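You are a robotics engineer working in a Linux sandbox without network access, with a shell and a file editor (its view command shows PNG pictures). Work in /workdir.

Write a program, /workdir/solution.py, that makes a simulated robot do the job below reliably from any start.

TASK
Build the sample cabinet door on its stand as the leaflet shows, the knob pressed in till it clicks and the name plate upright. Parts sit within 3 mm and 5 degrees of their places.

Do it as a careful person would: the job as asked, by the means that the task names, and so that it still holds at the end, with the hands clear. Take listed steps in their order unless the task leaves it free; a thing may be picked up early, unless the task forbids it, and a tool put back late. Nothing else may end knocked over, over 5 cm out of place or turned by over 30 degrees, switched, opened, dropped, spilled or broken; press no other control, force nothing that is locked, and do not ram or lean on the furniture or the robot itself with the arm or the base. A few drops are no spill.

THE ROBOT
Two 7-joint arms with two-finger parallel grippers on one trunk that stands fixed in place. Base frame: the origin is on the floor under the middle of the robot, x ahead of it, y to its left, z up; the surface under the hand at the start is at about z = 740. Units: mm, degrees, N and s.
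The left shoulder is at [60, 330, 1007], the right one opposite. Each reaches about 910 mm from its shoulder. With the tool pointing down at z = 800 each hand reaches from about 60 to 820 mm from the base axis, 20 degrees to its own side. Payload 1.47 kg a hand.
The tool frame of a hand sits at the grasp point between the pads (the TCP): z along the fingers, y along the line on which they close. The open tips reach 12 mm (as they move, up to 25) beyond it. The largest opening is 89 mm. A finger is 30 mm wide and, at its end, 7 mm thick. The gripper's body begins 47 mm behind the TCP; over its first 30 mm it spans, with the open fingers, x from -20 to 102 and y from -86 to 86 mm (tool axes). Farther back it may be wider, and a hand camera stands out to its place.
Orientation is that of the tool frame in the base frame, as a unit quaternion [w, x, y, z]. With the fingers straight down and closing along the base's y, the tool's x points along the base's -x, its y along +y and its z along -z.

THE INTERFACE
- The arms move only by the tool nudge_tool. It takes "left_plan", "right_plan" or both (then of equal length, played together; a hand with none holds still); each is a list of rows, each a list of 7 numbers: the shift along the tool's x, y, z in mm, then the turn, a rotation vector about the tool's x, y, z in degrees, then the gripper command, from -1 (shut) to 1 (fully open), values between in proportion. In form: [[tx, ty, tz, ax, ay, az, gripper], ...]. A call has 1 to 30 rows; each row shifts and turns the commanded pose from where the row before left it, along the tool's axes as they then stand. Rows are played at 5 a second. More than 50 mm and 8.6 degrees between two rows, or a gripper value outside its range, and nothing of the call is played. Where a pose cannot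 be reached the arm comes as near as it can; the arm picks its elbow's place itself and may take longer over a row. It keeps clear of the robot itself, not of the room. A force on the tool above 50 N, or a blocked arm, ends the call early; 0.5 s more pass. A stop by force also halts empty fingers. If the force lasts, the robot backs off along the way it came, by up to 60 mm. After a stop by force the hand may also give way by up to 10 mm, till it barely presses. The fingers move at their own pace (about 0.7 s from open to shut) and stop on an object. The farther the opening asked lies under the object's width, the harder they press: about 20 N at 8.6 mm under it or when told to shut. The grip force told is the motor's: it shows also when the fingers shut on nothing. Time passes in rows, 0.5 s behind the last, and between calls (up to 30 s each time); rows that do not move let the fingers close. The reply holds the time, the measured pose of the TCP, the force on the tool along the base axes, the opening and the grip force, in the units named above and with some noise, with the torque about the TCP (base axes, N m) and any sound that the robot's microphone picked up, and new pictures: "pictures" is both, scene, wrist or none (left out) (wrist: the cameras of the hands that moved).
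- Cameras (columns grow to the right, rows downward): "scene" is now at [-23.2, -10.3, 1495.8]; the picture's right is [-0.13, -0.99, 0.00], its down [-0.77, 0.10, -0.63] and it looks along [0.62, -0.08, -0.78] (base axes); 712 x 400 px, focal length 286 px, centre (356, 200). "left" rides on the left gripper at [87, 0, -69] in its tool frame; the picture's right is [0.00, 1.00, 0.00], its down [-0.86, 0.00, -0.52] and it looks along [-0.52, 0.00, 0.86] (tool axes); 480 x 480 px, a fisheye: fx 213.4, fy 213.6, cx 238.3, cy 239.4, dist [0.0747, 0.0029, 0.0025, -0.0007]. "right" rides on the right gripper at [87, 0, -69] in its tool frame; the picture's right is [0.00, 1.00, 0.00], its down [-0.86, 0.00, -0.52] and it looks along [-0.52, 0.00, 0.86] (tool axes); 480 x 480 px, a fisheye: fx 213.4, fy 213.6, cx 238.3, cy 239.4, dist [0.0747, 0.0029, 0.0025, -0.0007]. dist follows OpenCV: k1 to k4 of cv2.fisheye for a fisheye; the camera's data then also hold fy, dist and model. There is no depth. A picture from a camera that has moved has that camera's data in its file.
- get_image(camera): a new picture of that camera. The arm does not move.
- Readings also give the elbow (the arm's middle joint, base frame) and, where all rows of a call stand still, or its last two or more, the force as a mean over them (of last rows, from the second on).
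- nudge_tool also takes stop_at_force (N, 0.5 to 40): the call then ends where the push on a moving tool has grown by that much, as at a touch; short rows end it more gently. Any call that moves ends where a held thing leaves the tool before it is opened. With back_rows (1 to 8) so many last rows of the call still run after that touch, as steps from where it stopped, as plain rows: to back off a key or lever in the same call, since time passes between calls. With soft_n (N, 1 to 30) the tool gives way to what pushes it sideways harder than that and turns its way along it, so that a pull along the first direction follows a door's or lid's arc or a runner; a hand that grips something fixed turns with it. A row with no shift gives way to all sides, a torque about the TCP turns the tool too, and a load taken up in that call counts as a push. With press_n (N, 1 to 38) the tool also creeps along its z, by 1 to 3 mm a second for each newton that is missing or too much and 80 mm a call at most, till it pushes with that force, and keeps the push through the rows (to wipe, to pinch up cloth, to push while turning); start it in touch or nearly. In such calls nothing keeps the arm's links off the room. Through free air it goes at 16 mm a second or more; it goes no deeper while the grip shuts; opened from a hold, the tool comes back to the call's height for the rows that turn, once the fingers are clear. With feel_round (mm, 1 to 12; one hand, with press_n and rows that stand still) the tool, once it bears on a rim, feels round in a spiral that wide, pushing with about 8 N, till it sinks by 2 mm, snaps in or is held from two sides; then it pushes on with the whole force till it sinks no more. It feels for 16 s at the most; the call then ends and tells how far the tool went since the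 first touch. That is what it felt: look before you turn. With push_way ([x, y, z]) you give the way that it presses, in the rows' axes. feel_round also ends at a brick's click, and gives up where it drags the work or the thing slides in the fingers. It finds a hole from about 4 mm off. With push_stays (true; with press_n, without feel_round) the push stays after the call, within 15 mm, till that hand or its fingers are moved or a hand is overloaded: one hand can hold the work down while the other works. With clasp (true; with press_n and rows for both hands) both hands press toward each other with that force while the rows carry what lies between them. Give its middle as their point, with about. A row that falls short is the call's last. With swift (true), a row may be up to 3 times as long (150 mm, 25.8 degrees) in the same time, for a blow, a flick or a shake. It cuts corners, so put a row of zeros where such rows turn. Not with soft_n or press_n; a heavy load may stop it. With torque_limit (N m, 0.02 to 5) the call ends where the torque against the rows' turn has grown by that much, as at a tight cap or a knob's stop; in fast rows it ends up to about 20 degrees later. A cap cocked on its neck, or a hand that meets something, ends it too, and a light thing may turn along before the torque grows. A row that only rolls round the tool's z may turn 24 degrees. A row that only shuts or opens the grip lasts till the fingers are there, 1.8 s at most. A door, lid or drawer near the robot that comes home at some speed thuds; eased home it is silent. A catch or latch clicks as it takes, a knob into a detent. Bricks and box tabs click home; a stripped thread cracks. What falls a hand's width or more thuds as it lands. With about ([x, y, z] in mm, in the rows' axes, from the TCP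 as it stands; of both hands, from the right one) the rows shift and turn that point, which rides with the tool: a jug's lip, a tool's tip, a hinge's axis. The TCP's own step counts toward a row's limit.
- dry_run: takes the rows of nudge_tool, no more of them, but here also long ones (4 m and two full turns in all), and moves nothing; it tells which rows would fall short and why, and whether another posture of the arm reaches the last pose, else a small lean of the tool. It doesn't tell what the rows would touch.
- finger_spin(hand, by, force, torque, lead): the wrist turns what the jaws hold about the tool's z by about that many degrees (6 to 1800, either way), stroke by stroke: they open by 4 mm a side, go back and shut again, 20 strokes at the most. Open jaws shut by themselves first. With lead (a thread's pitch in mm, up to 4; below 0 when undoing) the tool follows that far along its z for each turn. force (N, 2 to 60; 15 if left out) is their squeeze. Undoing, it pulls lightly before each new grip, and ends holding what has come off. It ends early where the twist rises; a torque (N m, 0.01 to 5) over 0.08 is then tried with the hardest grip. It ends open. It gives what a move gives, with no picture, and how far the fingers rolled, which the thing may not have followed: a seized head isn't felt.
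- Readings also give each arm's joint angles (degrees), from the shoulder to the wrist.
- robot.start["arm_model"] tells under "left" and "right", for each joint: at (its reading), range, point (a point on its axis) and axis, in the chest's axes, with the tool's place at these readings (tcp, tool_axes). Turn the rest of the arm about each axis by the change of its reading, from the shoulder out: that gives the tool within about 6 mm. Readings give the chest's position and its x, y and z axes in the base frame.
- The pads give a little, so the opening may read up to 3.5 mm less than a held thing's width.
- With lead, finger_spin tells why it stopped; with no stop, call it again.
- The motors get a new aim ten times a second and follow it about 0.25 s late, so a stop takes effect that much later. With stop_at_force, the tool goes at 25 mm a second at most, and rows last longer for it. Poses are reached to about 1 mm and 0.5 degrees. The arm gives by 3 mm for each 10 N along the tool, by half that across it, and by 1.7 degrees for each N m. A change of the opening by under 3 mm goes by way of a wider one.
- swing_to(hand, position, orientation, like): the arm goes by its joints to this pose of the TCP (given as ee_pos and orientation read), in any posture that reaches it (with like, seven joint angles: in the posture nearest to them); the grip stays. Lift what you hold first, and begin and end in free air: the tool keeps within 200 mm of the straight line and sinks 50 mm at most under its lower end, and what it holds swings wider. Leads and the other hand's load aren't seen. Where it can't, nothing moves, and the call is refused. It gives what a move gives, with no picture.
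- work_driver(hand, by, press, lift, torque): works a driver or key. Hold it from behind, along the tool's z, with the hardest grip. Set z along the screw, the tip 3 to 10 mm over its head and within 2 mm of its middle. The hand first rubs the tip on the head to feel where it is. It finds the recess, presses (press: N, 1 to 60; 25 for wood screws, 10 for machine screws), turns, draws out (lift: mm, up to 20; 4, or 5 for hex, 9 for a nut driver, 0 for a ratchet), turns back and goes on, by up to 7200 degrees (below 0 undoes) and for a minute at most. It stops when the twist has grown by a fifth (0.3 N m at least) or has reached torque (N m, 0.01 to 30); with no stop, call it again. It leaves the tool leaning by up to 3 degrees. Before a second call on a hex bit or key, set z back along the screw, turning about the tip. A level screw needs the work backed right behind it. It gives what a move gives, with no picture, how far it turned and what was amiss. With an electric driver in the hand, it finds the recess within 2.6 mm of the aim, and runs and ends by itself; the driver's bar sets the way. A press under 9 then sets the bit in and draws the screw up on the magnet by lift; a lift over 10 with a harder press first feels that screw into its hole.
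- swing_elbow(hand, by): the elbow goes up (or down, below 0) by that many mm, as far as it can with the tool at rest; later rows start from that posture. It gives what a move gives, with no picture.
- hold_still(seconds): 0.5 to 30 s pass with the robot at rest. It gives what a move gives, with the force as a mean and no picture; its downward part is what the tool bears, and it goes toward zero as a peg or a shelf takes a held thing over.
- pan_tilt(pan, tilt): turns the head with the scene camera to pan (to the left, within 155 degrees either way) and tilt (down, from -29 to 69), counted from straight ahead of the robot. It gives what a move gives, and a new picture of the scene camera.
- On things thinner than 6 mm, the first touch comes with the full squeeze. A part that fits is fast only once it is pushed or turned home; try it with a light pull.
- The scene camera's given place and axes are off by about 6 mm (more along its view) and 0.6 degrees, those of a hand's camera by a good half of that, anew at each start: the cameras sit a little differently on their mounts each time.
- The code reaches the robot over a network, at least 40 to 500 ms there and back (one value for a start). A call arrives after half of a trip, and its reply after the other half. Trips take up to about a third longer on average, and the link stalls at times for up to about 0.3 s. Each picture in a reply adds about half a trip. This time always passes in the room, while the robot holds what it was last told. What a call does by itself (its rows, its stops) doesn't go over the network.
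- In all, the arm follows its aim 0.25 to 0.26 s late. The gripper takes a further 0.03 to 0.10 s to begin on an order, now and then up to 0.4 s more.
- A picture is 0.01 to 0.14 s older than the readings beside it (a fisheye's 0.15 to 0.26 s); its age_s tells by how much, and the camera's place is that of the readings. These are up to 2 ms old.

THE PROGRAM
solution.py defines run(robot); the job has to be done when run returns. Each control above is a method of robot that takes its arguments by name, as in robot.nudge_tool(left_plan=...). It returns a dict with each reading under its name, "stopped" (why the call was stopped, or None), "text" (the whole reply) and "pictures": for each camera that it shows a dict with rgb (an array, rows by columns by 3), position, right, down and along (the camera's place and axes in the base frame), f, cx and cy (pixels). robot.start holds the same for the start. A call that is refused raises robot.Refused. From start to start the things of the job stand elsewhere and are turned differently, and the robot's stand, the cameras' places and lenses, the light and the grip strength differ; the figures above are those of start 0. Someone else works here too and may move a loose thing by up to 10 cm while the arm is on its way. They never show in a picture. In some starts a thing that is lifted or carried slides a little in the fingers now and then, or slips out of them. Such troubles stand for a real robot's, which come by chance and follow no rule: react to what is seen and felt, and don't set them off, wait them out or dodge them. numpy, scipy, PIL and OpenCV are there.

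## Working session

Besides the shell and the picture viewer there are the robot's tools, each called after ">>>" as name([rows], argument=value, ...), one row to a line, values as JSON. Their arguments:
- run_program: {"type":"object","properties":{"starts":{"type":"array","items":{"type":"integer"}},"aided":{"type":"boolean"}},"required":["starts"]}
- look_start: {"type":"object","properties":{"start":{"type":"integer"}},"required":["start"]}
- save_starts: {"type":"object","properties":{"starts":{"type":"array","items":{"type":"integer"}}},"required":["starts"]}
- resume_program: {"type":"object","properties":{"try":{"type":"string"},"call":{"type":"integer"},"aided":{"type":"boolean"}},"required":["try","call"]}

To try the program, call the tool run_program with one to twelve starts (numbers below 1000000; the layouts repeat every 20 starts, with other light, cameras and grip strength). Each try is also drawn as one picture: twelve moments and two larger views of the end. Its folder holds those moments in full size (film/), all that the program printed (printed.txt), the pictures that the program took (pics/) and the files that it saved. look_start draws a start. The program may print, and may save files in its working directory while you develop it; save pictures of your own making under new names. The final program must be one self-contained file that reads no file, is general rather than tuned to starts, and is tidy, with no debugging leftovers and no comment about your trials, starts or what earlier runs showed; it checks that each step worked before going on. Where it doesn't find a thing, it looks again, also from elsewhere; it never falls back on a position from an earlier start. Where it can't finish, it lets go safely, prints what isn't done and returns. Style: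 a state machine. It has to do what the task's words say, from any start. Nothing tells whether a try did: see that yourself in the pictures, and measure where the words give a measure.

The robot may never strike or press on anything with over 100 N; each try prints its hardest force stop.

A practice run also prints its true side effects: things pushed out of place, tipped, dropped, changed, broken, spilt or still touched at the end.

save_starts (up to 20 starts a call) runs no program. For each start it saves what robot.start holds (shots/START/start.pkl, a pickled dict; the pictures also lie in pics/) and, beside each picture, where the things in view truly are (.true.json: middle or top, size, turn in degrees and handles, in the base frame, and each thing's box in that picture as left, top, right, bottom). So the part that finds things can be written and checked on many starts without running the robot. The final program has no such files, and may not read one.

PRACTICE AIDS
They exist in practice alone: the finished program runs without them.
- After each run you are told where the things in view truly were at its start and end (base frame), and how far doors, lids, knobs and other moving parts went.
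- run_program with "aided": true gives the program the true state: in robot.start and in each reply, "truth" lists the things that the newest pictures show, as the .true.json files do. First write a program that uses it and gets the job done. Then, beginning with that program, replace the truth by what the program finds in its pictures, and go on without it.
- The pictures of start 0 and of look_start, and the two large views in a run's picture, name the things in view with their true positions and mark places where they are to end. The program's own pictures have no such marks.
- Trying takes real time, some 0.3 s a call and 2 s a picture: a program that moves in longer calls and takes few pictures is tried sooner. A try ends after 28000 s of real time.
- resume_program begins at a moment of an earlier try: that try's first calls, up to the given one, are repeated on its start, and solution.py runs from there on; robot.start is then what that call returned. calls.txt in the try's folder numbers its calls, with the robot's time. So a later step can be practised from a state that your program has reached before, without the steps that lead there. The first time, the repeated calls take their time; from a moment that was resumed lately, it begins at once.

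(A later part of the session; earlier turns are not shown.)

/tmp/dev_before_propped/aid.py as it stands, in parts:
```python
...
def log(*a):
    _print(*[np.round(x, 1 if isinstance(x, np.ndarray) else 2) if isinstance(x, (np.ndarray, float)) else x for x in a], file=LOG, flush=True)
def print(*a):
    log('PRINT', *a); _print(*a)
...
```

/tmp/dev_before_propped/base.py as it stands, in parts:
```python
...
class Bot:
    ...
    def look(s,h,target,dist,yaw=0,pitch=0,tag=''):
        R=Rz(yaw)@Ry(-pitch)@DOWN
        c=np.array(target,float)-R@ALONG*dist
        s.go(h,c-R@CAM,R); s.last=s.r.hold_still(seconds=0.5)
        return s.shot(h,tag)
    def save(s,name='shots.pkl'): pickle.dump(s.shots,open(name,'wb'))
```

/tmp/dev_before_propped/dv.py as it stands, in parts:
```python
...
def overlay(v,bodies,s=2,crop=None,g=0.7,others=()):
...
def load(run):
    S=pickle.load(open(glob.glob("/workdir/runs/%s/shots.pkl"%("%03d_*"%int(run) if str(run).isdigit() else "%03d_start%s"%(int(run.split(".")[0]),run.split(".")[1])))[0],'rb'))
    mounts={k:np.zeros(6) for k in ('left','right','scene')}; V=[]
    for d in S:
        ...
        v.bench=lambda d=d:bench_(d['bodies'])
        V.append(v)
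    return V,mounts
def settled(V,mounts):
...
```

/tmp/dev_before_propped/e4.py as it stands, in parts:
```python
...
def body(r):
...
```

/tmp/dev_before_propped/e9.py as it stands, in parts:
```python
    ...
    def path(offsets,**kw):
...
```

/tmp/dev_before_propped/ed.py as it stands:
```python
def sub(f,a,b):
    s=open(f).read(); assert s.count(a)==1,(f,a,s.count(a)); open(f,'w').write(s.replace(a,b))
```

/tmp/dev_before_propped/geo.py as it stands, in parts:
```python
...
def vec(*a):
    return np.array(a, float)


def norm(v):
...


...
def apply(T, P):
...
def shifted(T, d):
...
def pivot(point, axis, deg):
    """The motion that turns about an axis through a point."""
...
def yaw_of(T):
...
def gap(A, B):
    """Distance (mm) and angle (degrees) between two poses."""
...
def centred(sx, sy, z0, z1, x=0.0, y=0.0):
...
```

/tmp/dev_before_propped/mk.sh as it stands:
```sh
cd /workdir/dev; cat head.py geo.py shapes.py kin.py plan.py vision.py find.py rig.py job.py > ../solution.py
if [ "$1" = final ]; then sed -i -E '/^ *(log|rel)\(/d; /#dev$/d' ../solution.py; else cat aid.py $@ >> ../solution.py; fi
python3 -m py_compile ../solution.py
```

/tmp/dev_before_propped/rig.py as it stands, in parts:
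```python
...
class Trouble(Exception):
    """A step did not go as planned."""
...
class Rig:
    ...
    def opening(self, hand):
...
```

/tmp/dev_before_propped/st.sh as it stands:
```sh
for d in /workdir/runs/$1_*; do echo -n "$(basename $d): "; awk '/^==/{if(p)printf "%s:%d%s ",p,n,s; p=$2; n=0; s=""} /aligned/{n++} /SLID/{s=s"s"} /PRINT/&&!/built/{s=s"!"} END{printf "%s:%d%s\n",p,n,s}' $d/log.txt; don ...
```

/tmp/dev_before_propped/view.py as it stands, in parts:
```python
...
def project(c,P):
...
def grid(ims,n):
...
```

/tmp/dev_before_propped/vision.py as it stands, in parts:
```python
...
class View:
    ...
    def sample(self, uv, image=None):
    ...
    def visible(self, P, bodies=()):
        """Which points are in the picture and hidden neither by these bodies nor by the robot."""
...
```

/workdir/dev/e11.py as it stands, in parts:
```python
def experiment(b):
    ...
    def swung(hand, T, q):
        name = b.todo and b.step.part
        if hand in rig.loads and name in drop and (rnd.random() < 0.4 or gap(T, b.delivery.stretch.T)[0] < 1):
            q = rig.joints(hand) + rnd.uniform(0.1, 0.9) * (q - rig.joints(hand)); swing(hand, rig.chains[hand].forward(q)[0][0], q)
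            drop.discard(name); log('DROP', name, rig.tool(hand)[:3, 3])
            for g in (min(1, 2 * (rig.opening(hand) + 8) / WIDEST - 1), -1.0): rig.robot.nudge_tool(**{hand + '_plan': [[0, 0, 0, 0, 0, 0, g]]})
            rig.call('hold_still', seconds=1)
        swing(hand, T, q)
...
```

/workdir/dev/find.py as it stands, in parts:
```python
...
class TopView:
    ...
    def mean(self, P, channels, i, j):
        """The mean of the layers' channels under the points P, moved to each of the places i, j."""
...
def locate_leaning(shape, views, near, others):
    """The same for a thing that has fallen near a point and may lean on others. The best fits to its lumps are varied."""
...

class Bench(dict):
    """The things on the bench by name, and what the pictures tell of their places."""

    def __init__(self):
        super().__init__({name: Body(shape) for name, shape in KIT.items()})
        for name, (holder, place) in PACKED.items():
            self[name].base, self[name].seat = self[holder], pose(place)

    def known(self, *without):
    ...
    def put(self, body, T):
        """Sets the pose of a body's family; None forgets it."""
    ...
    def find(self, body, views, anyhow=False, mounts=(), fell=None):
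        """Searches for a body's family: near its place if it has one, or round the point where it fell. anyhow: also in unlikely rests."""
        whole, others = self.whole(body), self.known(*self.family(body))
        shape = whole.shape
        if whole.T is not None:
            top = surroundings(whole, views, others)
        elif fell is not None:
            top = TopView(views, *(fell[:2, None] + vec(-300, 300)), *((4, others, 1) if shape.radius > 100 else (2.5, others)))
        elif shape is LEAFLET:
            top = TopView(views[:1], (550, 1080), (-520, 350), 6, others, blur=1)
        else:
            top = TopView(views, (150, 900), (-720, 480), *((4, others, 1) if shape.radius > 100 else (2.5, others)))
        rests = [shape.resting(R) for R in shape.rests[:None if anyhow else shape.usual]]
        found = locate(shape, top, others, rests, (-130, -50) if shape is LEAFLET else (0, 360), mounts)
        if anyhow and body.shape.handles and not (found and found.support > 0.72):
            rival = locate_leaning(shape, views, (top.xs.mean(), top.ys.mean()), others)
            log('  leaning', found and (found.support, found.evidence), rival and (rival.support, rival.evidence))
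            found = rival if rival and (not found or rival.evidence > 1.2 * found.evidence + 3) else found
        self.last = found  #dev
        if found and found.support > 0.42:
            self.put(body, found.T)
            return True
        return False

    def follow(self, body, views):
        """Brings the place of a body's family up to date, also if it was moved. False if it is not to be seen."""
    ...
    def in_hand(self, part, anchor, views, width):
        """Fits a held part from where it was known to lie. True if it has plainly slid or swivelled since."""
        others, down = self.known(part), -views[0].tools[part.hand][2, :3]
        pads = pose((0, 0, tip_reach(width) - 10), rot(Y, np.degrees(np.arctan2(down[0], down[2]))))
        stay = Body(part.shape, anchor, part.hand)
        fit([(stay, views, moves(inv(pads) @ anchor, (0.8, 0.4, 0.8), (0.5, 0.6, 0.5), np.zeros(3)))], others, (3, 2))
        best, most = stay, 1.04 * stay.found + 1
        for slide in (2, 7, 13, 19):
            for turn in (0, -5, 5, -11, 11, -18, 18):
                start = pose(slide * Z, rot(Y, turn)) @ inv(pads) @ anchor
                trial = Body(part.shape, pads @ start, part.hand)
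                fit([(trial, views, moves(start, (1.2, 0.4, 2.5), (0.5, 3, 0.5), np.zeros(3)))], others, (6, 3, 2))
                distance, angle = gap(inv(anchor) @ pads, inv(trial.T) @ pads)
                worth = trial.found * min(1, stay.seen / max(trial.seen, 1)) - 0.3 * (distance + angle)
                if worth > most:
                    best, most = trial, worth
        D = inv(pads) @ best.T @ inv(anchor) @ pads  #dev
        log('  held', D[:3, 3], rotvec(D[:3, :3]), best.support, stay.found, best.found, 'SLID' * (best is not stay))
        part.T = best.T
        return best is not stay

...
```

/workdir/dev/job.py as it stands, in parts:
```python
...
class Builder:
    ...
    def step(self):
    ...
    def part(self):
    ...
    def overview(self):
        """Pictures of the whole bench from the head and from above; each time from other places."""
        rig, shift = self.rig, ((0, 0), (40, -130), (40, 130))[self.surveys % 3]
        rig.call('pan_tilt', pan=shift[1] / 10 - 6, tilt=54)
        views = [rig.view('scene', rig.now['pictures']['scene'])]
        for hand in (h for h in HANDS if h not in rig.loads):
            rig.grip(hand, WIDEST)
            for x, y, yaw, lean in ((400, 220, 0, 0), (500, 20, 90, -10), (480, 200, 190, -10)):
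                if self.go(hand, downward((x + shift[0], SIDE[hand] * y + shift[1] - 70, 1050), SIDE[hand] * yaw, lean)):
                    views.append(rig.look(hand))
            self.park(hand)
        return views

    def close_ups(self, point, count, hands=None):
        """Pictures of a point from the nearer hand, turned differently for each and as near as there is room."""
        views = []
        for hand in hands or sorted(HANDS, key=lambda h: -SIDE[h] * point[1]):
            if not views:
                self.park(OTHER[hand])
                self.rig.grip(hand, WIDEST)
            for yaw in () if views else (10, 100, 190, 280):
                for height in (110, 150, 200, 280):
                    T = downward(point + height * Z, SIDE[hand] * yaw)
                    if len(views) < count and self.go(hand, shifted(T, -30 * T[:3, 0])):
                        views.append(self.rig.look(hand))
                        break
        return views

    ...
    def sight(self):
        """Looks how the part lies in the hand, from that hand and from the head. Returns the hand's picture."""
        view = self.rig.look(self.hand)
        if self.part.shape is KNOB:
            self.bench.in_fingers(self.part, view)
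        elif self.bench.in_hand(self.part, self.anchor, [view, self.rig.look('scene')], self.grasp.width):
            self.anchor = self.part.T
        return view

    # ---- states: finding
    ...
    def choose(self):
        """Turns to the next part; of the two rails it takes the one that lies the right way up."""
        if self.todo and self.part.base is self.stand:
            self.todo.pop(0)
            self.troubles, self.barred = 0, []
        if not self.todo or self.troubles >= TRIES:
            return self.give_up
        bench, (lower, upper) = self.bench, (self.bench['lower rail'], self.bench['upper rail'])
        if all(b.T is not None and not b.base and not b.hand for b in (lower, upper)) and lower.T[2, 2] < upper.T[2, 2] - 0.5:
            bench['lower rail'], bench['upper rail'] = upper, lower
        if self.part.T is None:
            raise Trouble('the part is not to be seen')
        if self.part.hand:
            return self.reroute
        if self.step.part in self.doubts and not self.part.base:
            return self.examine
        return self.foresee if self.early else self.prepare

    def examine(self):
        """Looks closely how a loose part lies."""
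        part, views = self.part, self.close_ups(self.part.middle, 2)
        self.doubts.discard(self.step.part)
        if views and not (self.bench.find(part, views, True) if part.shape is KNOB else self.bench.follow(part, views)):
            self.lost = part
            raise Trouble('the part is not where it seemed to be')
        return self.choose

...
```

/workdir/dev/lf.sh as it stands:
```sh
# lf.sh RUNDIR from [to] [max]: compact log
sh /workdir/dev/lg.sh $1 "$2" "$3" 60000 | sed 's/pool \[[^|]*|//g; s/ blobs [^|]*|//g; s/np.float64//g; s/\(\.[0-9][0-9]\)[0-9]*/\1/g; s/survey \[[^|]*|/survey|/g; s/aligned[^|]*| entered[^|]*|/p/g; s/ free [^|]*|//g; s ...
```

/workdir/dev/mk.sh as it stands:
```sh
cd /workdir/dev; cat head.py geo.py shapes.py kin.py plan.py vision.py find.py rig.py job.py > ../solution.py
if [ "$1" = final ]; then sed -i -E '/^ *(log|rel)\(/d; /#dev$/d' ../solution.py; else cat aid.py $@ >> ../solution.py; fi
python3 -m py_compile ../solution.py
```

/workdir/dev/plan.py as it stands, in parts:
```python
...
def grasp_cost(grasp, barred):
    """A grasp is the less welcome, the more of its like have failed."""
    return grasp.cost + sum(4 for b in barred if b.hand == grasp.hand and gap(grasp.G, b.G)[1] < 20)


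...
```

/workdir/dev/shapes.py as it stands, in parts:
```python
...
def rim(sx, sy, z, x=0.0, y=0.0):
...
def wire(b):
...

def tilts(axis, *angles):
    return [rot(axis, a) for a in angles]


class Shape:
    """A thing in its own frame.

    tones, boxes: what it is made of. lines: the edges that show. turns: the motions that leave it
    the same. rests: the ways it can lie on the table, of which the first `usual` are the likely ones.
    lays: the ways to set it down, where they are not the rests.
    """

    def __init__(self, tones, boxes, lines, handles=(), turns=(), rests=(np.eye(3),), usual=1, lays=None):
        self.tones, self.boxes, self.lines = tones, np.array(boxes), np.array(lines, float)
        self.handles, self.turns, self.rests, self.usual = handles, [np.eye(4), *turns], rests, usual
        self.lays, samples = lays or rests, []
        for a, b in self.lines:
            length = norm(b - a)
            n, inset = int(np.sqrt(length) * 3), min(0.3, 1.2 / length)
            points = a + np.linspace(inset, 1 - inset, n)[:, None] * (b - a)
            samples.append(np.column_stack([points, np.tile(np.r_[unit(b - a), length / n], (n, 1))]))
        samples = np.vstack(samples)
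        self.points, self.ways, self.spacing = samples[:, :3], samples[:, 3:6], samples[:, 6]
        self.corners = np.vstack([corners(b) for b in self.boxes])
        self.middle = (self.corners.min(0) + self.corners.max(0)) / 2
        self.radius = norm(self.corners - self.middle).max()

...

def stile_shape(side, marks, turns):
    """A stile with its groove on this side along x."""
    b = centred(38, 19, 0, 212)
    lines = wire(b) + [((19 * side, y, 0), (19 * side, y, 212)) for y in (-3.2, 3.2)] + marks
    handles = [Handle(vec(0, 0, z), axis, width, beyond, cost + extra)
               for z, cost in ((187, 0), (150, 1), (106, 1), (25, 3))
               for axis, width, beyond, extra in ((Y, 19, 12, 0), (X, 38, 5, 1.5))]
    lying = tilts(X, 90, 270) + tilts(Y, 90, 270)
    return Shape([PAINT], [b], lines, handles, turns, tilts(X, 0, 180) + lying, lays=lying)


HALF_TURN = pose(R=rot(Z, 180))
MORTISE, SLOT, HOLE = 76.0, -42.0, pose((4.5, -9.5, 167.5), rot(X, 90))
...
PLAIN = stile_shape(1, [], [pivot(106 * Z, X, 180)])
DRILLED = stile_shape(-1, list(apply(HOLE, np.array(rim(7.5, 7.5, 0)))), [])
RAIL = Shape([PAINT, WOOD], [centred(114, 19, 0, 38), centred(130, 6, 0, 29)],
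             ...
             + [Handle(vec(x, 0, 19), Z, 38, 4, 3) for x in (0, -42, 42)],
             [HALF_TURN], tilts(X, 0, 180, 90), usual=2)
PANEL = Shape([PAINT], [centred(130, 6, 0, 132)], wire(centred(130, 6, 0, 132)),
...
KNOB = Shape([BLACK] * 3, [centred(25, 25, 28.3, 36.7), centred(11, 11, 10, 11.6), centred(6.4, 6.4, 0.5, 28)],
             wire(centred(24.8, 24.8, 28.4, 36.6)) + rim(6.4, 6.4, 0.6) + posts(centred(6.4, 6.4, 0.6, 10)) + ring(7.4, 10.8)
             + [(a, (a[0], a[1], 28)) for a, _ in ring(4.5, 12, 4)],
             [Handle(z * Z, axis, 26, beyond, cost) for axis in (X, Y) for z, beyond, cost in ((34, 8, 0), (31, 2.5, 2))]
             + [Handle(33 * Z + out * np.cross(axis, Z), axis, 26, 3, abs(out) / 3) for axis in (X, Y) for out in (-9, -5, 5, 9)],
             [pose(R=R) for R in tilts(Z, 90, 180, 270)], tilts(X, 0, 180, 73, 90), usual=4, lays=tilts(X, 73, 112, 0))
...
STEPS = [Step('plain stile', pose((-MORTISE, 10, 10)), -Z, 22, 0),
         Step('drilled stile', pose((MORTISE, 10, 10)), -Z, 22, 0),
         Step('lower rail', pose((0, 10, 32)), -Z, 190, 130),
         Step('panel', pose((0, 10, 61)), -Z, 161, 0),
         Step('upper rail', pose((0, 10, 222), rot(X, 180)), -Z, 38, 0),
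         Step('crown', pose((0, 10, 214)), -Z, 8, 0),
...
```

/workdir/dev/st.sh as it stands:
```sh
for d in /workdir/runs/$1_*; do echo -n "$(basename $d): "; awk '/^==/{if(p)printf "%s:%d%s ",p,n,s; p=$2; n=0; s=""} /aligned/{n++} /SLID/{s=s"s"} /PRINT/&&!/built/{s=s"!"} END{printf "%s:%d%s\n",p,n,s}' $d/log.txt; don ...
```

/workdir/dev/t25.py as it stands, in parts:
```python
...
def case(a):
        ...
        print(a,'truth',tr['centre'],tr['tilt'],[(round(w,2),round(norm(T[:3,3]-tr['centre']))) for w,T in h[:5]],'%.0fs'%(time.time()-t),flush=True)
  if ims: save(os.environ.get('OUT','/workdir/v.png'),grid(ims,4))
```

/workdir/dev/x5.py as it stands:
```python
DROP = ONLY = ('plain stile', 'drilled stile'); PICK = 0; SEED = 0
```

```bash
cd /workdir/dev; python3 - <<'E'
from ed import sub
sub('shapes.py','''def tilts(axis, *angles):''','''def dents(points, aside):
    """Places that show darker than the surface on both sides of them."""
    return [[vec(*p), p - aside, p + aside] for p in points]


def tilts(axis, *angles):''')
sub('shapes.py','''    lays: the ways to set it down, where they are not the rests.
''','''    lays: the ways to set it down, where they are not the rests. marks: its grooves and holes, as dents.
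''')
sub('shapes.py','''usual=1, lays=None):
''','''usual=1, lays=None, marks=()):
''')
sub('shapes.py','''        self.lays, samples = lays or rests, []
''','''        self.lays, self.marks, samples = lays or rests, np.array(marks), []
''')
sub('shapes.py','''def stile_shape(side, marks, turns):
    """A stile with its groove on this side along x."""
    b = centred(38, 19, 0, 212)
    lines = wire(b) + [((19 * side, y, 0), (19 * side, y, 212)) for y in (-3.2, 3.2)] + marks
''','''def stile_shape(side, holes, turns):
    """A stile with its groove on this side along x."""
    b = centred(38, 19, 0, 212)
    lines = wire(b) + [((19 * side, y, 0), (19 * side, y, 212)) for y in (-3.2, 3.2)]
    marks = dents([(19 * side, 0, z) for z in range(16, 200, 36)], 6.3 * Y)
    for hole in holes:
        lines += list(apply(hole, np.array(rim(7.5, 7.5, 0))))
        marks += 3 * dents(apply(hole, np.array([0 * Z, -19 * Z])), 8 * Z)
''')
sub('shapes.py','''tilts(X, 0, 180) + lying, lays=lying)''','''tilts(X, 0, 180) + lying, lays=lying, marks=marks)''')
sub('shapes.py','''DRILLED = stile_shape(-1, list(apply(HOLE, np.array(rim(7.5, 7.5, 0)))), [])''','''DRILLED = stile_shape(-1, [HOLE], [])''')
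sub('shapes.py','''[HALF_TURN], tilts(X, 0, 180, 90), usual=2)''','''[HALF_TURN], tilts(X, 0, 180, 90), usual=2, marks=dents([(x, 0, 38) for x in range(-45, 46, 18)], 6.3 * Y))''')
sub('find.py','''class Bench(dict):''','''def rightly_turned(body, views, others):
    """Of the poses in which a body's main block looks the same, the one in which its grooves and holes show dark."""
    def worth(T):
        P, total = apply(T, body.shape.marks), 0
        for view in views:
            uv = view.project(P)
            shown = view.visible(P, [body, *others]).all(1) * np.clip(norm(uv[:, 1] - uv[:, 2]) / 8, 0, 1) ** 2
            level = np.log(view.sample(uv).mean(-1) + 6)
            total += shown @ (np.clip(level[:, 1:].min(1) - level[:, 0], 0, 0.2) - 0.06)
        return total

    poses = [body.T @ pivot(body.shape.boxes[0].mean(0), axis, 180) for axis in (0 * X, X, Y, Z)]
    log('   marks', vec(*map(worth, poses)) * 10)
    return max(poses, key=worth)


class Bench(dict):''')
E
cat > t27.py <<'E'
# flips by marks, on recorded falls
from t25 import *
for a in sys.argv[1:]:
    V,k0,k1,B,b,tr=case(a); name=[k for k in B if B[k] is b][0]
    near=[v for v in V[k1:k1+4] if 'close_ups' in v.tag]
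    T=V[k1+len(near)].bench()[name].T if k1+len(near)<len(V) else None
    if T is None or norm(apply(T,b.shape.middle)-tr['centre'])>4:
        f=locate_leaning(b.shape,V[k0:k1],vec(*tr['centre']),B.known(b)); T=f.T; near=[]
    b.T=T; print(a,'truth',tr['yaw'],tr['tilt'],'had',round(yaw_of(T)),T[2,:3].round(1),len(near))
    for vs in (V[k0:k1],near):
        if vs: R=rightly_turned(b,vs,B.known(b)); print('    ->',round(yaw_of(R)),R[2,:3].round(1))
E
export OMP_NUM_THREADS=1; python3 t27.py 33.2:plain 33.2:drilled 33.3:plain 33.3:drilled 32.5:plain 32.11:plain 32.3:drilled | grep -v 'blobs\|pool' > /tmp/a.txt & python3 t27.py 31.2:drilled 31.3:plain 31.5:plain | grep -v 'blobs\|pool'; wait; cat /tmp/a.txt
```

```text
31.2:drilled truth 96.0 48 had 96 [ 0.7 -0.7 -0.1] 0
   marks [ 12.4  -9.5 -16.4 -13. ]
    -> 96 [ 0.7 -0.7 -0.1]
31.3:plain truth -82.0 177 had 98 [-0. -1.  0.] 0
   marks [-1.1 -1.1  2.1  2.1]
    -> -82 [ 0. -1. -0.]
31.5:plain truth -170.0 94 had -172 [ 1.  -0.1  0.2] 0
   marks [24.4 24.4  0.   0. ]
    -> -172 [ 1.  -0.1  0.2]
33.2:plain truth -94.0 90 had -94 [-0. -0.  1.] 2
   marks [18.1 18.1 -2.1 -2.1]
    -> -94 [-0.  0. -1.]
   marks [ 0.   0.  -3.5 -3.5]
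    -> -94 [-0. -0.  1.]
33.2:drilled truth 89.0 90 had 6 [-1.  0. -0.] 3
   marks [16.5 17.8 -6.5 -7.9]
    -> 6 [-1. -0.  0.]
   marks [19.2 19.2 -5.4 -5.4]
    -> 6 [-1.  0. -0.]
33.3:plain truth -97.0 90 had -97 [0. 0. 1.] 2
   marks [15.3 15.3  0.   0. ]
    -> -97 [ 0. -0. -1.]
   marks [8.4 8.4 0.  0. ]
    -> -97 [0. 0. 1.]
33.3:drilled truth 34.0 90 had -119 [ 1.  0. -0.] 2
   marks [-5.9 -7.7 17.1 18. ]
    -> 95 [-1. -0. -0.]
   marks [-3.6 -3.6 21.9 13.7]
    -> 61 [-1.  0.  0.]
32.5:plain truth 114.0 164 had 114 [ 0.1  1.  -0.3] 2
   marks [ 4.3  4.3 -2.7 -2.7]
    -> 114 [ 0.1  1.  -0.3]
   marks [-0.2 -0.2  0.   0. ]
    -> -66 [-0.1  1.   0.3]
32.11:plain truth -64.0 9 had -64 [-0.1  1.   0.2] 0
   marks [-0.1 -0.1 -1.8 -1.8]
    -> -64 [-0.1 -1.  -0.2]
32.3:drilled truth -96.0 121 had -96 [-0.   0.5  0.9] 0
   marks [ -0.    1.9 -10.9 -14.1]
    -> -96 [-0.  -0.5 -0.9]
```

```bash
cd /workdir/dev; python3 - <<'E'
from ed import sub
sub('shapes.py','''((Y, 19, 12, 0), (X, 38, 5, 1.5))]''','''((Y, 19, 12, 0), (X, 38, 5, 1.5), (Y, 19, -1, 4))]''')
sub('plan.py','''    return grasp.cost + sum(4 for b in barred if b.hand == grasp.hand and gap(grasp.G, b.G)[1] < 20)
''','''    gaps = [(b.hand, *gap(grasp.G, b.G)) for b in barred]
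    return grasp.cost + sum(4 * (hand == grasp.hand and angle < 20) + 3 * (distance < 5) for hand, distance, angle in gaps)
''')
sub('find.py','''    return max(poses, key=worth)
''','''    return max(poses, key=lambda T: worth(T) + 0.1 * (T is poses[0]))
''')
sub('find.py','''        if found and found.support > 0.42:
            self.put(body, found.T)
''','''        if found and found.support > 0.42:
            self.put(body, rightly_turned(found, views, others) if anyhow and len(shape.marks) else found.T)
''')
sub('job.py','''        part, views = self.part, self.close_ups(self.part.middle, 2)
        self.doubts.discard(self.step.part)
        if views and not (self.bench.find(part, views, True) if part.shape is KNOB else self.bench.follow(part, views)):
            self.lost = part
            raise Trouble('the part is not where it seemed to be')
''','''        bench, part, marked = self.bench, self.part, len(self.part.shape.marks)
        views = self.close_ups(part.middle, 4, aside=20) if marked else self.close_ups(part.middle, 2)
        self.doubts.discard(self.step.part)
        if views and not (bench.find(part, views, True) if part.shape is KNOB else bench.follow(part, views)):
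            self.lost = part
            raise Trouble('the part is not where it seemed to be')
        if marked:
            part.T = rightly_turned(part, views, bench.known(part))
''')
sub('job.py','''    def close_ups(self, point, count, hands=None):''','''    def close_ups(self, point, count, hands=None, aside=-30):''')
sub('job.py','''shifted(T, -30 * T[:3, 0])''','''shifted(T, aside * T[:3, 0])''')
sub('find.py','''for slide in (2, 7, 13, 19):''','''for slide in (2, 7, 13, 19, 25, 31):''')
sub('job.py','''        elif self.bench.in_hand(self.part, self.anchor, [view, self.rig.look('scene')], self.grasp.width):
            self.anchor = self.part.T
        return view
''','''            return view
        views = [view, self.rig.look('scene')]
        for _ in range(3):
            if not self.bench.in_hand(self.part, self.anchor, views, self.grasp.width):
                break
            self.anchor = self.part.T
        return view
''')
E
grep -n "shape = whole.shape" find.py; sed -n '/def whole/,/return Body/p' find.py; cat t22.py
```

```text
280:        shape = whole.shape
    def whole(self, body):
        """A body's family as one new body."""
        root, *riders = self.family(body)
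        shape = root.shape
        for rider in riders:
            shape = shape.joined(rider.shape, rider.seat)
        return Body(shape, root.T)
# t22.py RUN 'our name' 'true name' k0 k1: held part and stand, estimate minus truth, in the true stand's frame
from dv import *
run,name,tn=sys.argv[1:4]; V,m=load(run); settled(V,m)
st=[t for v in V for t in v.truth if t['name']=='sample stand'][-1]; S=flat_pose(*st['centre'][:2],740,st['yaw'])
for k in range(int(sys.argv[4]),int(sys.argv[5])):
    v=V[k]; c=[t for t in v.truth if t['name']==tn]
    if not c or (v.name!='scene' and V[k+1].name=='scene' and any(t['name']==tn for t in V[k+1].truth)): continue
    B=V[k+(2 if V[k+1].name=='scene' else 1)].bench(); b=B[name]
    if b.T is None or not b.hand: continue
    T=b.placed(v.tools); D=inv(S)@B['stand'].T
    print(k,v.tag.split('/')[-2:],'part',(S[:3,:3].T@(apply(T,b.shape.middle)-c[0]['centre'])).round(1),'axis',np.degrees(S[:3,:3].T@T[:3,2])[:2].round(1),'yaw %.1f'%((yaw_of(T)-c[0]['yaw']+90)%180-90),'true tilt',c[0]['tilt'],'stand',D[:2,3].round(1),round(yaw_of(D),1))
```

```bash
cd /workdir/dev; cat > t28.py <<'E'
from dv import *
_log=log
def log(*a): OUT.append(a[1].round(0))
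import dv; dv.log=log
for d in sorted(glob.glob('/workdir/runs/02[68]_*')+glob.glob('/workdir/runs/030_*')):
    r=os.path.basename(d).replace('_start','.'); V,m=load(r); settled(V,m)
    k=next(k for k,v in enumerate(V) if v.bench()['lower rail'].T is not None); B=V[k].bench(); OUT=[]
    for n in ('lower rail','upper rail'):
        if B[n].T is not None: rightly_turned(B[n],V[:k],B.known(B[n])); OUT.append(round(B[n].T[2,2]))
    print(r,*OUT)
E
OMP_NUM_THREADS=1 python3 t28.py
```

```text
026.27 [59.  0.  0. 59.] 1 [  0. -49. -49.   0.] -1
026.28 [64.  0.  0. 64.] 1 [  0. -36. -36.   0.] -1
026.29 [82.  0.  0. 82.] 1 [  0. -47. -47.   0.] -1
026.30 [66.  0.  0. 66.] 1 [  0. -34. -34.   0.] -1
026.33 [76.  0.  0. 76.] 1 [  0. -34. -34.   0.] -1
026.36 [35.  0.  0. 35.] 1 [  0. -36. -36.   0.] -1
028.22 [74.  0.  0. 74.] 1 [  0. -32. -32.   0.] -1
028.24 [79.  0.  0. 79.] 1 [  0. -36. -36.   0.] -1
028.25 [68.  0.  0. 68.] 1 [  0. -33. -33.   0.] -1
028.31 [84.  0.  0. 84.] 1 [  0. -36. -36.   0.] -1
028.37 [49.  0.  0. 49.] 1 [  0. -34. -34.   0.] -1
028.38 [81.  0.  0. 81.] 1 [  0. -34. -34.   0.] -1
028.39 [66.  0.  0. 66.] 1 [  0. -34. -34.   0.] -1
028.43 [69.  0.  0. 69.] 1 [  0. -33. -33.   0.] -1
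030.40 [66.  0.  0. 66.] 1 [  0. -36. -36.   0.] -1
030.45 [70.  0.  0. 70.] 1 [  0. -33. -33.   0.] -1
030.51 [84.  0.  0. 84.] 1 [  0. -36. -36.   0.] -1
030.52 [70.  0.  0. 70.] 1 [  0. -34. -34.   0.] -1
030.54 [83.  0.  0. 83.] 1 [  0. -36. -36.   0.] -1
030.55 [88.  0.  0. 88.] 1 [  0. -35. -35.   0.] -1
030.58 [81.  0.  0. 81.] 1 [  0. -35. -35.   0.] -1
030.59 [64.  0.  0. 64.] 1 [  0. -33. -33.   0.] -1
```

```bash
cd /workdir/dev; python3 - <<'E'
from ed import sub
sub('find.py','if anyhow and len(shape.marks) else','if len(shape.marks) else')
sub('e11.py',"[[0, 0, 0, 0, 0, 0, g]]","[[0, 0, 0, 0, 0, 0, g]] * 2")
sub('e11.py',"(rig.opening(hand) + 8)","(rig.opening(hand) + 12)")
E
echo "DROP = ('lower rail', 'upper rail', 'crown', 'knob', 'name plate'); ONLY = (); PICK = 0; SEED = 0" > x5.py; sh mk.sh e11.py x5.py
```

```text
(no output)
```

>>> run_program(starts=[2,3,5], aided=true)

```text
start 2: the program ran to its end; ended at 997 s after 434 calls; force stops 0; side effects: none; picture: runs/034_start2/film.png
truly, at the start (base frame, mm): sample stand middle [498.0, -82.0, 756.0], turned -91.0 degrees; plain stile middle [578.0, 124.0, 854.0], turned -96.0 degrees; drilled stile middle [532.0, 195.0, 854.0], turned -96.0 degrees; door rail middle [362.0, -290.0, 759.0], turned -84.0 degrees; door rail middle [351.0, -45.0, 759.0], turned -75.0 degrees; door panel middle [524.0, -297.0, 814.0], turned -84.0 degrees; crown moulding middle [276.0, -142.0, 751.0], turned -92.0 degrees; name plate middle [450.0, -305.0, 773.0], turned -84.0 degrees; square knob middle [397.0, 183.0, 758.0], turned 136.0 degrees; stile holder middle [523.0, 163.0, 755.0], turned -96.0 degrees; slate strip middle [476.0, 287.0, 746.0], turned -87.0 degrees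; amber strip middle [526.0, 287.0, 746.0], turned -94.0 degrees; pearl strip middle [576.0, 287.0, 746.0], turned -88.0 degrees; square stone tile middle [641.0, 287.0, 746.0], turned -96.0 degrees; black strip middle [491.0, 427.0, 746.0], turned -88.0 degrees; copper strip middle [551.0, 427.0, 746.0], turned -89.0 degrees
truly, at the end (base frame, mm): sample stand middle [498.0, -82.0, 756.0], turned -91.0 degrees; plain stile middle [510.0, -6.0, 856.0], turned -91.0 degrees; drilled stile middle [506.0, -158.0, 856.0], turned -91.0 degrees; door rail middle [501.0, -61.0, 781.0], turned 35.0 degrees; door rail middle [351.0, -45.0, 759.0], turned -75.0 degrees; door panel middle [524.0, -297.0, 814.0], turned -84.0 degrees; crown moulding middle [276.0, -142.0, 751.0], turned -92.0 degrees; name plate middle [450.0, -305.0, 773.0], turned -84.0 degrees; square knob middle [397.0, 183.0, 758.0], turned 136.0 degrees; wick cup middle [516.0, -436.0, 769.0], turned -90.0 degrees; black strip middle [491.0, 427.0, 746.0], turned -88.0 degrees; wick cup middle [516.0, -518.0, 769.0], turned -90.0 degrees
lower rail: the right hand lost its load
lower rail: no grasp serves
lower rail: no grasp serves
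lower rail: no grasp serves
lower rail: no grasp serves
lower rail: no grasp serves
lower rail: no grasp serves
lower rail: no grasp serves
lower rail: no grasp serves
Not done: lower rail, panel, upper rail, crown, knob, name plate

start 3: the program crashed; ended at 964 s after 536 calls; force stops 0; side effects: sd rail0 was dropped, not set down; sd rail1 was dropped, not set down; picture: runs/034_start3/film.png
truly, at the start (base frame, mm): sample stand middle [479.0, -129.0, 756.0], turned -99.0 degrees; plain stile middle [603.0, 66.0, 854.0], turned -91.0 degrees; drilled stile middle [552.0, 133.0, 854.0], turned -91.0 degrees; door rail middle [289.0, 45.0, 759.0], turned 103.0 degrees; door rail middle [365.0, -83.0, 759.0], turned -88.0 degrees; door panel middle [488.0, -356.0, 814.0], turned -96.0 degrees; crown moulding middle [274.0, -172.0, 751.0], turned 106.0 degrees; name plate middle [413.0, -349.0, 773.0], turned -96.0 degrees; square knob middle [392.0, 49.0, 758.0], turned -84.0 degrees; stile holder middle [546.0, 100.0, 755.0], turned -91.0 degrees; panel holder middle [453.0, -353.0, 754.0], turned -96.0 degrees; slate strip middle [476.0, 237.0, 746.0], turned -87.0 degrees; amber strip middle [526.0, 237.0, 746.0], turned -94.0 degrees; pearl strip middle [576.0, 237.0, 746.0], turned -88.0 degrees; square stone tile middle [641.0, 237.0, 746.0], turned -96.0 degrees; black strip middle [491.0, 377.0, 746.0], turned -88.0 degrees
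truly, at the end (base frame, mm): sample stand middle [479.0, -129.0, 756.0], turned -99.0 degrees; plain stile middle [501.0, -55.0, 856.0], turned -99.0 degrees; drilled stile middle [477.0, -205.0, 856.0], turned -100.0 degrees; door rail middle [490.0, -130.0, 791.0], turned 81.0 degrees; door rail middle [489.0, -130.0, 943.0], turned 81.0 degrees; door panel middle [489.0, -130.0, 867.0], turned -99.0 degrees; crown moulding middle [274.0, -172.0, 751.0], turned 108.0 degrees; name plate middle [413.0, -349.0, 773.0], turned -96.0 degrees; square knob middle [392.0, 49.0, 758.0], turned -84.0 degrees; panel holder middle [453.0, -353.0, 754.0], turned -96.0 degrees; wick cup middle [516.0, -486.0, 769.0], turned -90.0 degrees; black strip middle [491.0, 377.0, 746.0], turned -88.0 degrees
lower rail: the right hand lost its load
upper rail: the right hand lost its load
crown: the right hand lost its load
Traceback (most recent call last):
  File "solution.py", line 1965, in run
    try: experiment(b) if 'experiment' in globals() else b.run()
         ~~~~~~~~~~^^^
  File "solution.py", line 1983, in experiment
    b.run()
    ~~~~~^^
  File "solution.py", line 1424, in run
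    state = state()
  File "solution.py", line 1560, in survey
    if body.T is None and name != 'leaflet' and bench.find(body, views, self.surveys > 1, fell=fell):
                                                ~~~~~~~~~~^^^^^^^^^^^^^^^^^^^^^^^^^^^^^^^^^^^^^^^^^^
  File "solution.py", line 1194, in find
    found = locate(shape, top, others, rests, (-130, -50) if shape is LEAFLET else (0, 360), mounts)
  File "solution.py", line 1046, in locate
    hits = [hit for rest in rests for hit in top.search(shape, rest, np.linspace(*yaws, steps))]
                                             ~~~~~~~~~~^^^^^^^^^^^^^^^^^^^^^^^^^^^^^^^^^^^^^^^^
  File "solution.py", line 1018, in search
    score = self.mean(edges @ R.T, np.where(np.abs(ways[:, 2]) > 0.4, BINS, bins), i, j)
  File "solution.py", line 1004, in mean
    return total / len(P)
           ~~~~~~^~~~~~~~
ZeroDivisionError: division by zero

start 5: the program ran to its end; ended at 1116 s after 470 calls; force stops 0; side effects: none; picture: runs/034_start5/film.png
truly, at the start (base frame, mm): sample stand middle [525.0, -122.0, 756.0], turned 100.0 degrees; plain stile middle [558.0, 87.0, 854.0], turned -90.0 degrees; drilled stile middle [505.0, 153.0, 854.0], turned -90.0 degrees; door rail middle [333.0, -301.0, 759.0], turned 77.0 degrees; door rail middle [367.0, -105.0, 759.0], turned -93.0 degrees; door panel middle [594.0, -350.0, 814.0], turned -78.0 degrees; crown moulding middle [261.0, -116.0, 751.0], turned -92.0 degrees; name plate middle [520.0, -366.0, 773.0], turned -78.0 degrees; square knob middle [361.0, -2.0, 758.0], turned -137.0 degrees; stile holder middle [500.0, 120.0, 755.0], turned -90.0 degrees; slate strip middle [476.0, 237.0, 746.0], turned -87.0 degrees; amber strip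 middle [526.0, 237.0, 746.0], turned -94.0 degrees; panel holder middle [559.0, -357.0, 754.0], turned -78.0 degrees; pearl strip middle [576.0, 237.0, 746.0], turned -88.0 degrees; wick cup middle [516.0, -486.0, 769.0], turned -90.0 degrees; black strip middle [491.0, 377.0, 746.0], turned -88.0 degrees
truly, at the end (base frame, mm): sample stand middle [525.0, -122.0, 756.0], turned 100.0 degrees; plain stile middle [528.0, -199.0, 856.0], turned 100.0 degrees; drilled stile middle [502.0, -49.0, 856.0], turned 99.0 degrees; door rail middle [499.0, -157.0, 791.0], turned 98.0 degrees; door rail middle [367.0, -105.0, 759.0], turned -93.0 degrees; door panel middle [594.0, -350.0, 814.0], turned -78.0 degrees; crown moulding middle [261.0, -116.0, 751.0], turned -92.0 degrees; name plate middle [520.0, -366.0, 773.0], turned -78.0 degrees; square knob middle [421.0, -20.0, 758.0], turned 131.0 degrees; wick cup middle [516.0, -486.0, 769.0], turned -90.0 degrees; black strip middle [491.0, 377.0, 746.0], turned -88.0 degrees
knob: the right hand lost its load
lower rail: the right hand lost its load
lower rail: no grasp serves
lower rail: no grasp serves
lower rail: no grasp serves
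lower rail: no grasp serves
lower rail: no grasp serves
lower rail: no grasp serves
lower rail: no grasp serves
lower rail: no grasp serves
Not done: lower rail, panel, upper rail, crown, knob, name plate
```

```bash
cd /workdir/dev; sh st.sh 034
```

```text
034_start2: plain:1 drilled:5 lower:0!!!!!!!!!!
034_start3: plain:1 drilled:1 lower:0! lower:1 panel:1 upper:0! upper:1s crown:0!
034_start5: knob:0! plain:1s drilled:1 lower:0!!!!!!!!!!
```

```bash
cd /workdir/dev; sh lf.sh 034_start3 '== lower' '' 5000; echo; sh lf.sh 034_start2 '== lower' '' 900; echo; sh lf.sh 034_start5 '== knob' '== plain' 1500;  sh lf.sh 034_start5 '== lower' '' 900; python3 - <<'E'
from dv import *
ims=[]
for run in ('34.2','34.5'):
    V,m=load(run); settled(V,m)
    ks=[k for k,v in enumerate(V) if 'examine' in v.tag and v.bench()['lower rail'].T is not None and v.bench()['drilled stile'].base is not None and k>35][:8]
    ks=[k for k in ks if any(t['name']=='door rail' for t in V[k].truth)][-4:]
    for k in ks:
        B=V[k+1].bench(); im=overlay(V[k],[B['lower rail']],1.5,400,0.7,B.known()); cv2.putText(im,'%s %d'%(run,k),(4,16),0,0.5,(255,255,0)); ims.append(im)
save('/workdir/v.png',grid(ims,4))
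E
```

```text
== lower rail right 19 8.83 lean [0.3 0.3] 107.5 190 fence 2 t 312.2|#33| seen 1.21 0.15 0.88 156.71|#34| seen 0.54 0.13 0.81 171.9| grip 18.9 27.8|#35-#36| held [-0. 0.7 -0.1] [0.3 0.3 -0. ] 0.75 110.14 110.14 |DROP lower rail [446. -17.9 1029.9]|PRINT lower rail: the right hand lost its load|#37-#42|  leaning None ((0.81), (201.00))| marks [28. 0. 0. 28.]|survey|#43-#46| marks [28.7 0. 0. 28.7]|== lower rail left 19 12.37 lean [29.9 30. ] 123.43 190 fence 2 t 447.5|#47| seen 1.37 0.34 0.91 145.86|#48| seen 0.63 0.35 0.91 121.3| grip 18.6 27.2|#49-#50| held [-0.1 -0. -0.4] [0. 0.1 0. ] 0.85 110.83 110.83 |#51-#52| held [-0.1 0.1 -0.7] [0.1 0.1 -0.2] 0.82 115.67 115.67 | door [0.6 -0.6] -0.04 0.71 118.27|#53-#54| held [0. -0. -0.8] [0.1 0.1 -0.3] 0.84 117.1 117.1 | door [-0. 0.] -0.13 0.78 132.37| p on [-0.4 -0. 122.2] [-0.4, 0.0, -0.1]| ! nudge_tool 533.4 {'heard': 'thud'}|#55| sits 0.63 0.17 0.94 118.2|== panel right 6 1.21 lean [0.3 0.3] 0.0 161 fence 2 t 536.4|#56| seen 0.45 0.29 0.88 292.03|#57| seen 0.24 0.14 0.78 308.85| grip 6.0 27.2|#58-#59| held [-0.3 0.5 -0.6] [0.5 0.1 0.1] 0.72 91.59 91.59 |#60-#61| held [-0.1 0.5 -0.1] [-0.1 0.3 -0.1] 0.65 105.84 105.84 | door [-0.6 0.4] 0.05 0.63 217.13|#62-#63| held [-0. 0.4 -0.1] [0. 0.1 0.1] 0.61 82.97 82.97 | door [-0.1 0.1] 0.02 0.64 225.07| p on [0.6 0.4 71.8] [-0.3, 0.6, -0.8]| on [0.5 0.6 0.6] [0.8, -1.1, -0.5]| pressed [0.2 1.5 -0.2] [-1.9, -2.5, 11.2]|#64| sits 0.35 0.31 0.61 56.0|== upper rail right 19 1.21 lean [0.3 0.3] 0.0 38 fence 2 t 625.4|#65| seen 1.05 0.14 0.87 92.91|#66| seen 0.08 0.02 0.85 109.28| grip 19.2 27.6|#67-#68| held [-0.5 0.6 0.1] [0.2 -0.1 0.4] 0.84 71.27 71.27 |DROP upper rail [430.8 -77.1 1066.2]|PRINT upper rail: the right hand lost its load|#69-#75| marks [-1.6 -1.2 -1.2 -1.6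]|survey|#76-#79| marks [-0.7 -2.3 -2.3 -0.7]|== upper rail left 38 14.73 lean [0.3 45.7] 0 0 fence 2 t 734.4|#80| seen 1.71 0.03 0.95 96.47|#81| seen 0.24 0.01 0.76 80.44| grip 38.0 27.8|#82-#83| held [-0.3 0.1 -0.2] [-0. -0.2 -0.1] 0.89 40.99 40.99 |#84-#85| held [0.4 0.1 -0.4] [-0. -0.2 0. ] 0.62 47.71 47.71 |#86| seen 4.13 0.83 0.86 62.23|#87| seen 1.38 0.81 0.67 47.16| grip 19.2 28.0|#88-#89| held [-0.5 -0.2 3.5] [0.1 0.9 -0.2] 0.76 54.84 61.94 SLID| held [-0. -0. -0.1] [0. 0.1 0. ] 0.77 62.34 62.34 |#90-#91| held [-1.2 0.8 -0.6] [0.1 0.3 0.4] 0.76 55.91 55.91 | door [0.7 0.1] -0.29 0.5 122.72|#92-#93| held [-0.9 0.8 -0.7] [0. 0.2 0.2] 0.75 54.72 54.72 | door [-0.7 0.3] 0.07 0.55 136.39| p on [0.1 -0.1 -0.5] [0.1, -0.2, 0.0]| pressed [-0.1 3. -0.4] [-0.8, -2.0, 11.6]|#94| sits 1.71 0.1 0.96 72.28|== crown right 45 3.34 lean [0.3 0.3] 0.0 8 fence 2 t 894.4|#95| seen 0.41 0.02 0.91 120.92|#96| seen 0.19 0.04 0.85 94.81| grip 44.8 27.5|PRINT crown: the right hand lost its load|#97-#103|


== lower rail right 19 8.16 lean [0.3 0.3] 107.5 190 fence 2 t 358.7|#35| seen 0.07 0.06 0.83 159.29|#36| seen 0.05 0.1 0.82 156.32| grip 19.0 27.6|#37-#38| held [0. 0.4 0. ] [0.1 -0.2 -0.3] 0.77 109.71 109.71 |DROP lower rail [498.3 -121.5 1037.3]|PRINT lower rail: the right hand lost its load|#39-#44|  leaning ((0.55), (24.00)) ((0.73), (150.93))| marks [-0.6 -1.9 -1.9 -0.6]|survey|#45-#48| marks [-0.4 -0.8 -0.8 -0.4]|PRINT lower rail: no grasp serves|#49-#54| marks [-0.3 -0.8 -0.8 -0.3]|PRINT lower rail: no grasp serves|#55-#60| marks [-0.4 -0.8 -0.8 -0.4]|PRINT lower rail: no grasp serves|#61-#66| marks [-0.3 -0.8 -0.8 -0.3]|PRINT lower rail: no grasp serves|#67-#72| marks [-0.3 -0.8 -0.8 -0.3]|PRINT lower rail: no grasp serves|#73-#78| marks [-0.3 -0.8 -0.8 -0.3]|PRINT lower rail: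 no grasp serves|#79-#84| marks [-0.3 -0.8 -0.8 -0.3]|PRINT lower rail: no grasp serves|#85-#90| marks [


== knob right 26 21.5 lean [30. 43.] 7.14 0 fence 2 t 155.1|#15| seen 0.7 0.22 0.7 58.08|#16| seen 1.05 0.29 0.5 80.19| grip 26.2 27.7|#17| held [-0.5 -0. -0.4] 0.52 [33, 27, 24]|DROP knob [431. -110.5 869.9]|PRINT knob: the right hand lost its load|#18-#23|survey|#24-#25|  leaning ((0.70), (34.86)) ((0.74), (39.79))|foresee knob None|

== lower rail right 19 8.44 lean [0.3 0.3] 107.5 190 fence 2 t 479.4|#44| seen 0.66 0.14 0.89 158.65|#45| seen 0.54 0.02 0.85 162.44| grip 18.7 28.0|#46-#47| held [0.1 0.2 -0. ] [0.2 0.1 -0. ] 0.8 124.4 124.4 |DROP lower rail [496.4 -161. 1044.8]|PRINT lower rail: the right hand lost its load|#48-#54|  leaning None ((0.81), (213.85))| marks [29.9 0. 0. 29.9]|survey|#55-#58| marks [29.7 0. 0. 29.7]|PRINT lower rail: no grasp serves|#59-#64| marks [29.6 0. 0. 29.6]|PRINT lower rail: no grasp serves|#65-#70| marks [29.7 0. 0. 29.7]|PRINT lower rail: no grasp serves|#71-#76| marks [29.6 0. 0. 29.6]|PRINT lower rail: no grasp serves|#77-#82| marks [29.6 0. 0. 29.6]|PRINT lower rail: no grasp serves|#83-#88| marks [29.6 0. 0. 29.6]|PRINT lower rail: no grasp serves|#89-#94| marks [29.6 0. 0. 29.6]|PRINT lower rail: no grasp serves|#95-#100| marks [29.6 0. 0. 29.6]|PRINT lower rail: no grasp se
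```

View /workdir/v.png

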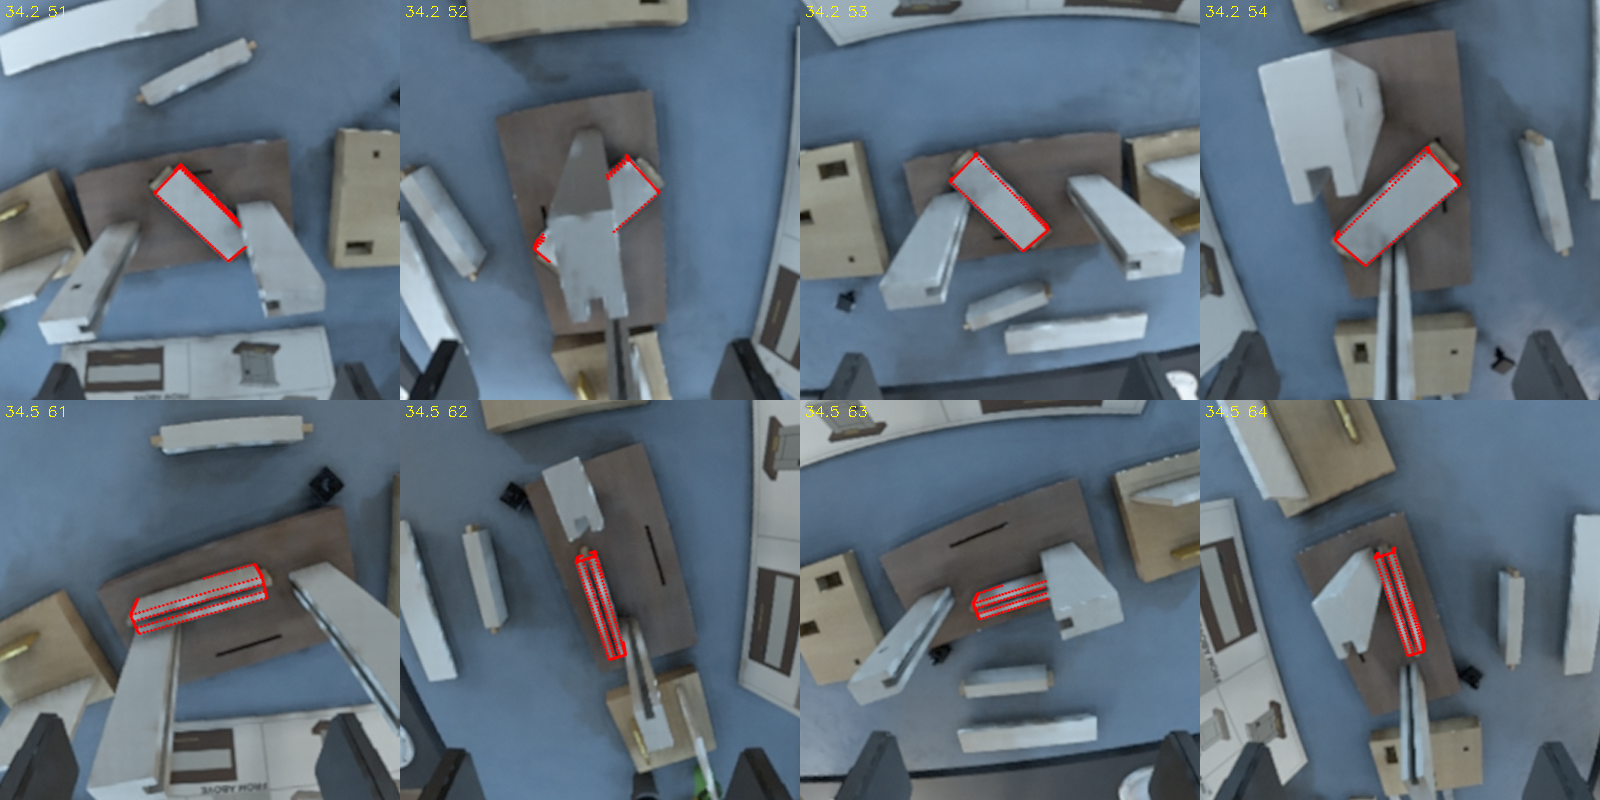

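```bash
cd /workdir/runs; for d in 02[3-8]_* 030_*; do awk '/^== lower/{on=1; s=$0; sub(/.*\] /,"",s); split(s,a," "); sh=a[1]} /^== panel/{on=0} on&&/thud/{t=1} on&&/  on /{l=$0} END{sub(/\] .*/,"",l); n=split(l,b," "); printf "%s/%s%s ", sh, b[n], t?"THUD":""}' $d/log.txt; done; echo
cd ../dev; cat > e12.py <<'E'

def experiment(b):
    """practice only: the lower rail is let go at a set height"""
    b.todo = STEPS[:3]; b.early = []
    insert = b.insert
    def inserted():
        if b.step.part == 'lower rail':
            b.delivery = b.delivery._replace(short=HEIGHT[round(b.stand.T[1, 3] / 20)]); print('let go at', b.delivery.short)
        return insert()
    b.insert = inserted
    b.run()
HEIGHT = {-4: 113, -6: 120, -7: 120, -9: 128}
E
sh mk.sh e12.py
```

```text
91.57/91.5 91.57/92.6 91.57/92.1 91.57/91.9 91.57/91.3 91.57/92.2THUD 91.57/91.1THUD 91.57/91.4 / 91.57/91.1 91.57/91.4 107.5/106.1THUD 107.5/106.1 107.5/108.5 91.57/91.7 107.5/107.8 91.57/92.1 91.57/91.1 107.5/106.3THUD 107.5/107.7THUD 107.5/106.9 79.63/96.8 91.57/91.7 91.57/91.4 107.5/108.1THUD 107.5/106.6 107.5/107.6 107.5/107.6 95.56/94.7THUD 95.56/95.9 99.54/99.1 107.5/107.3 
```

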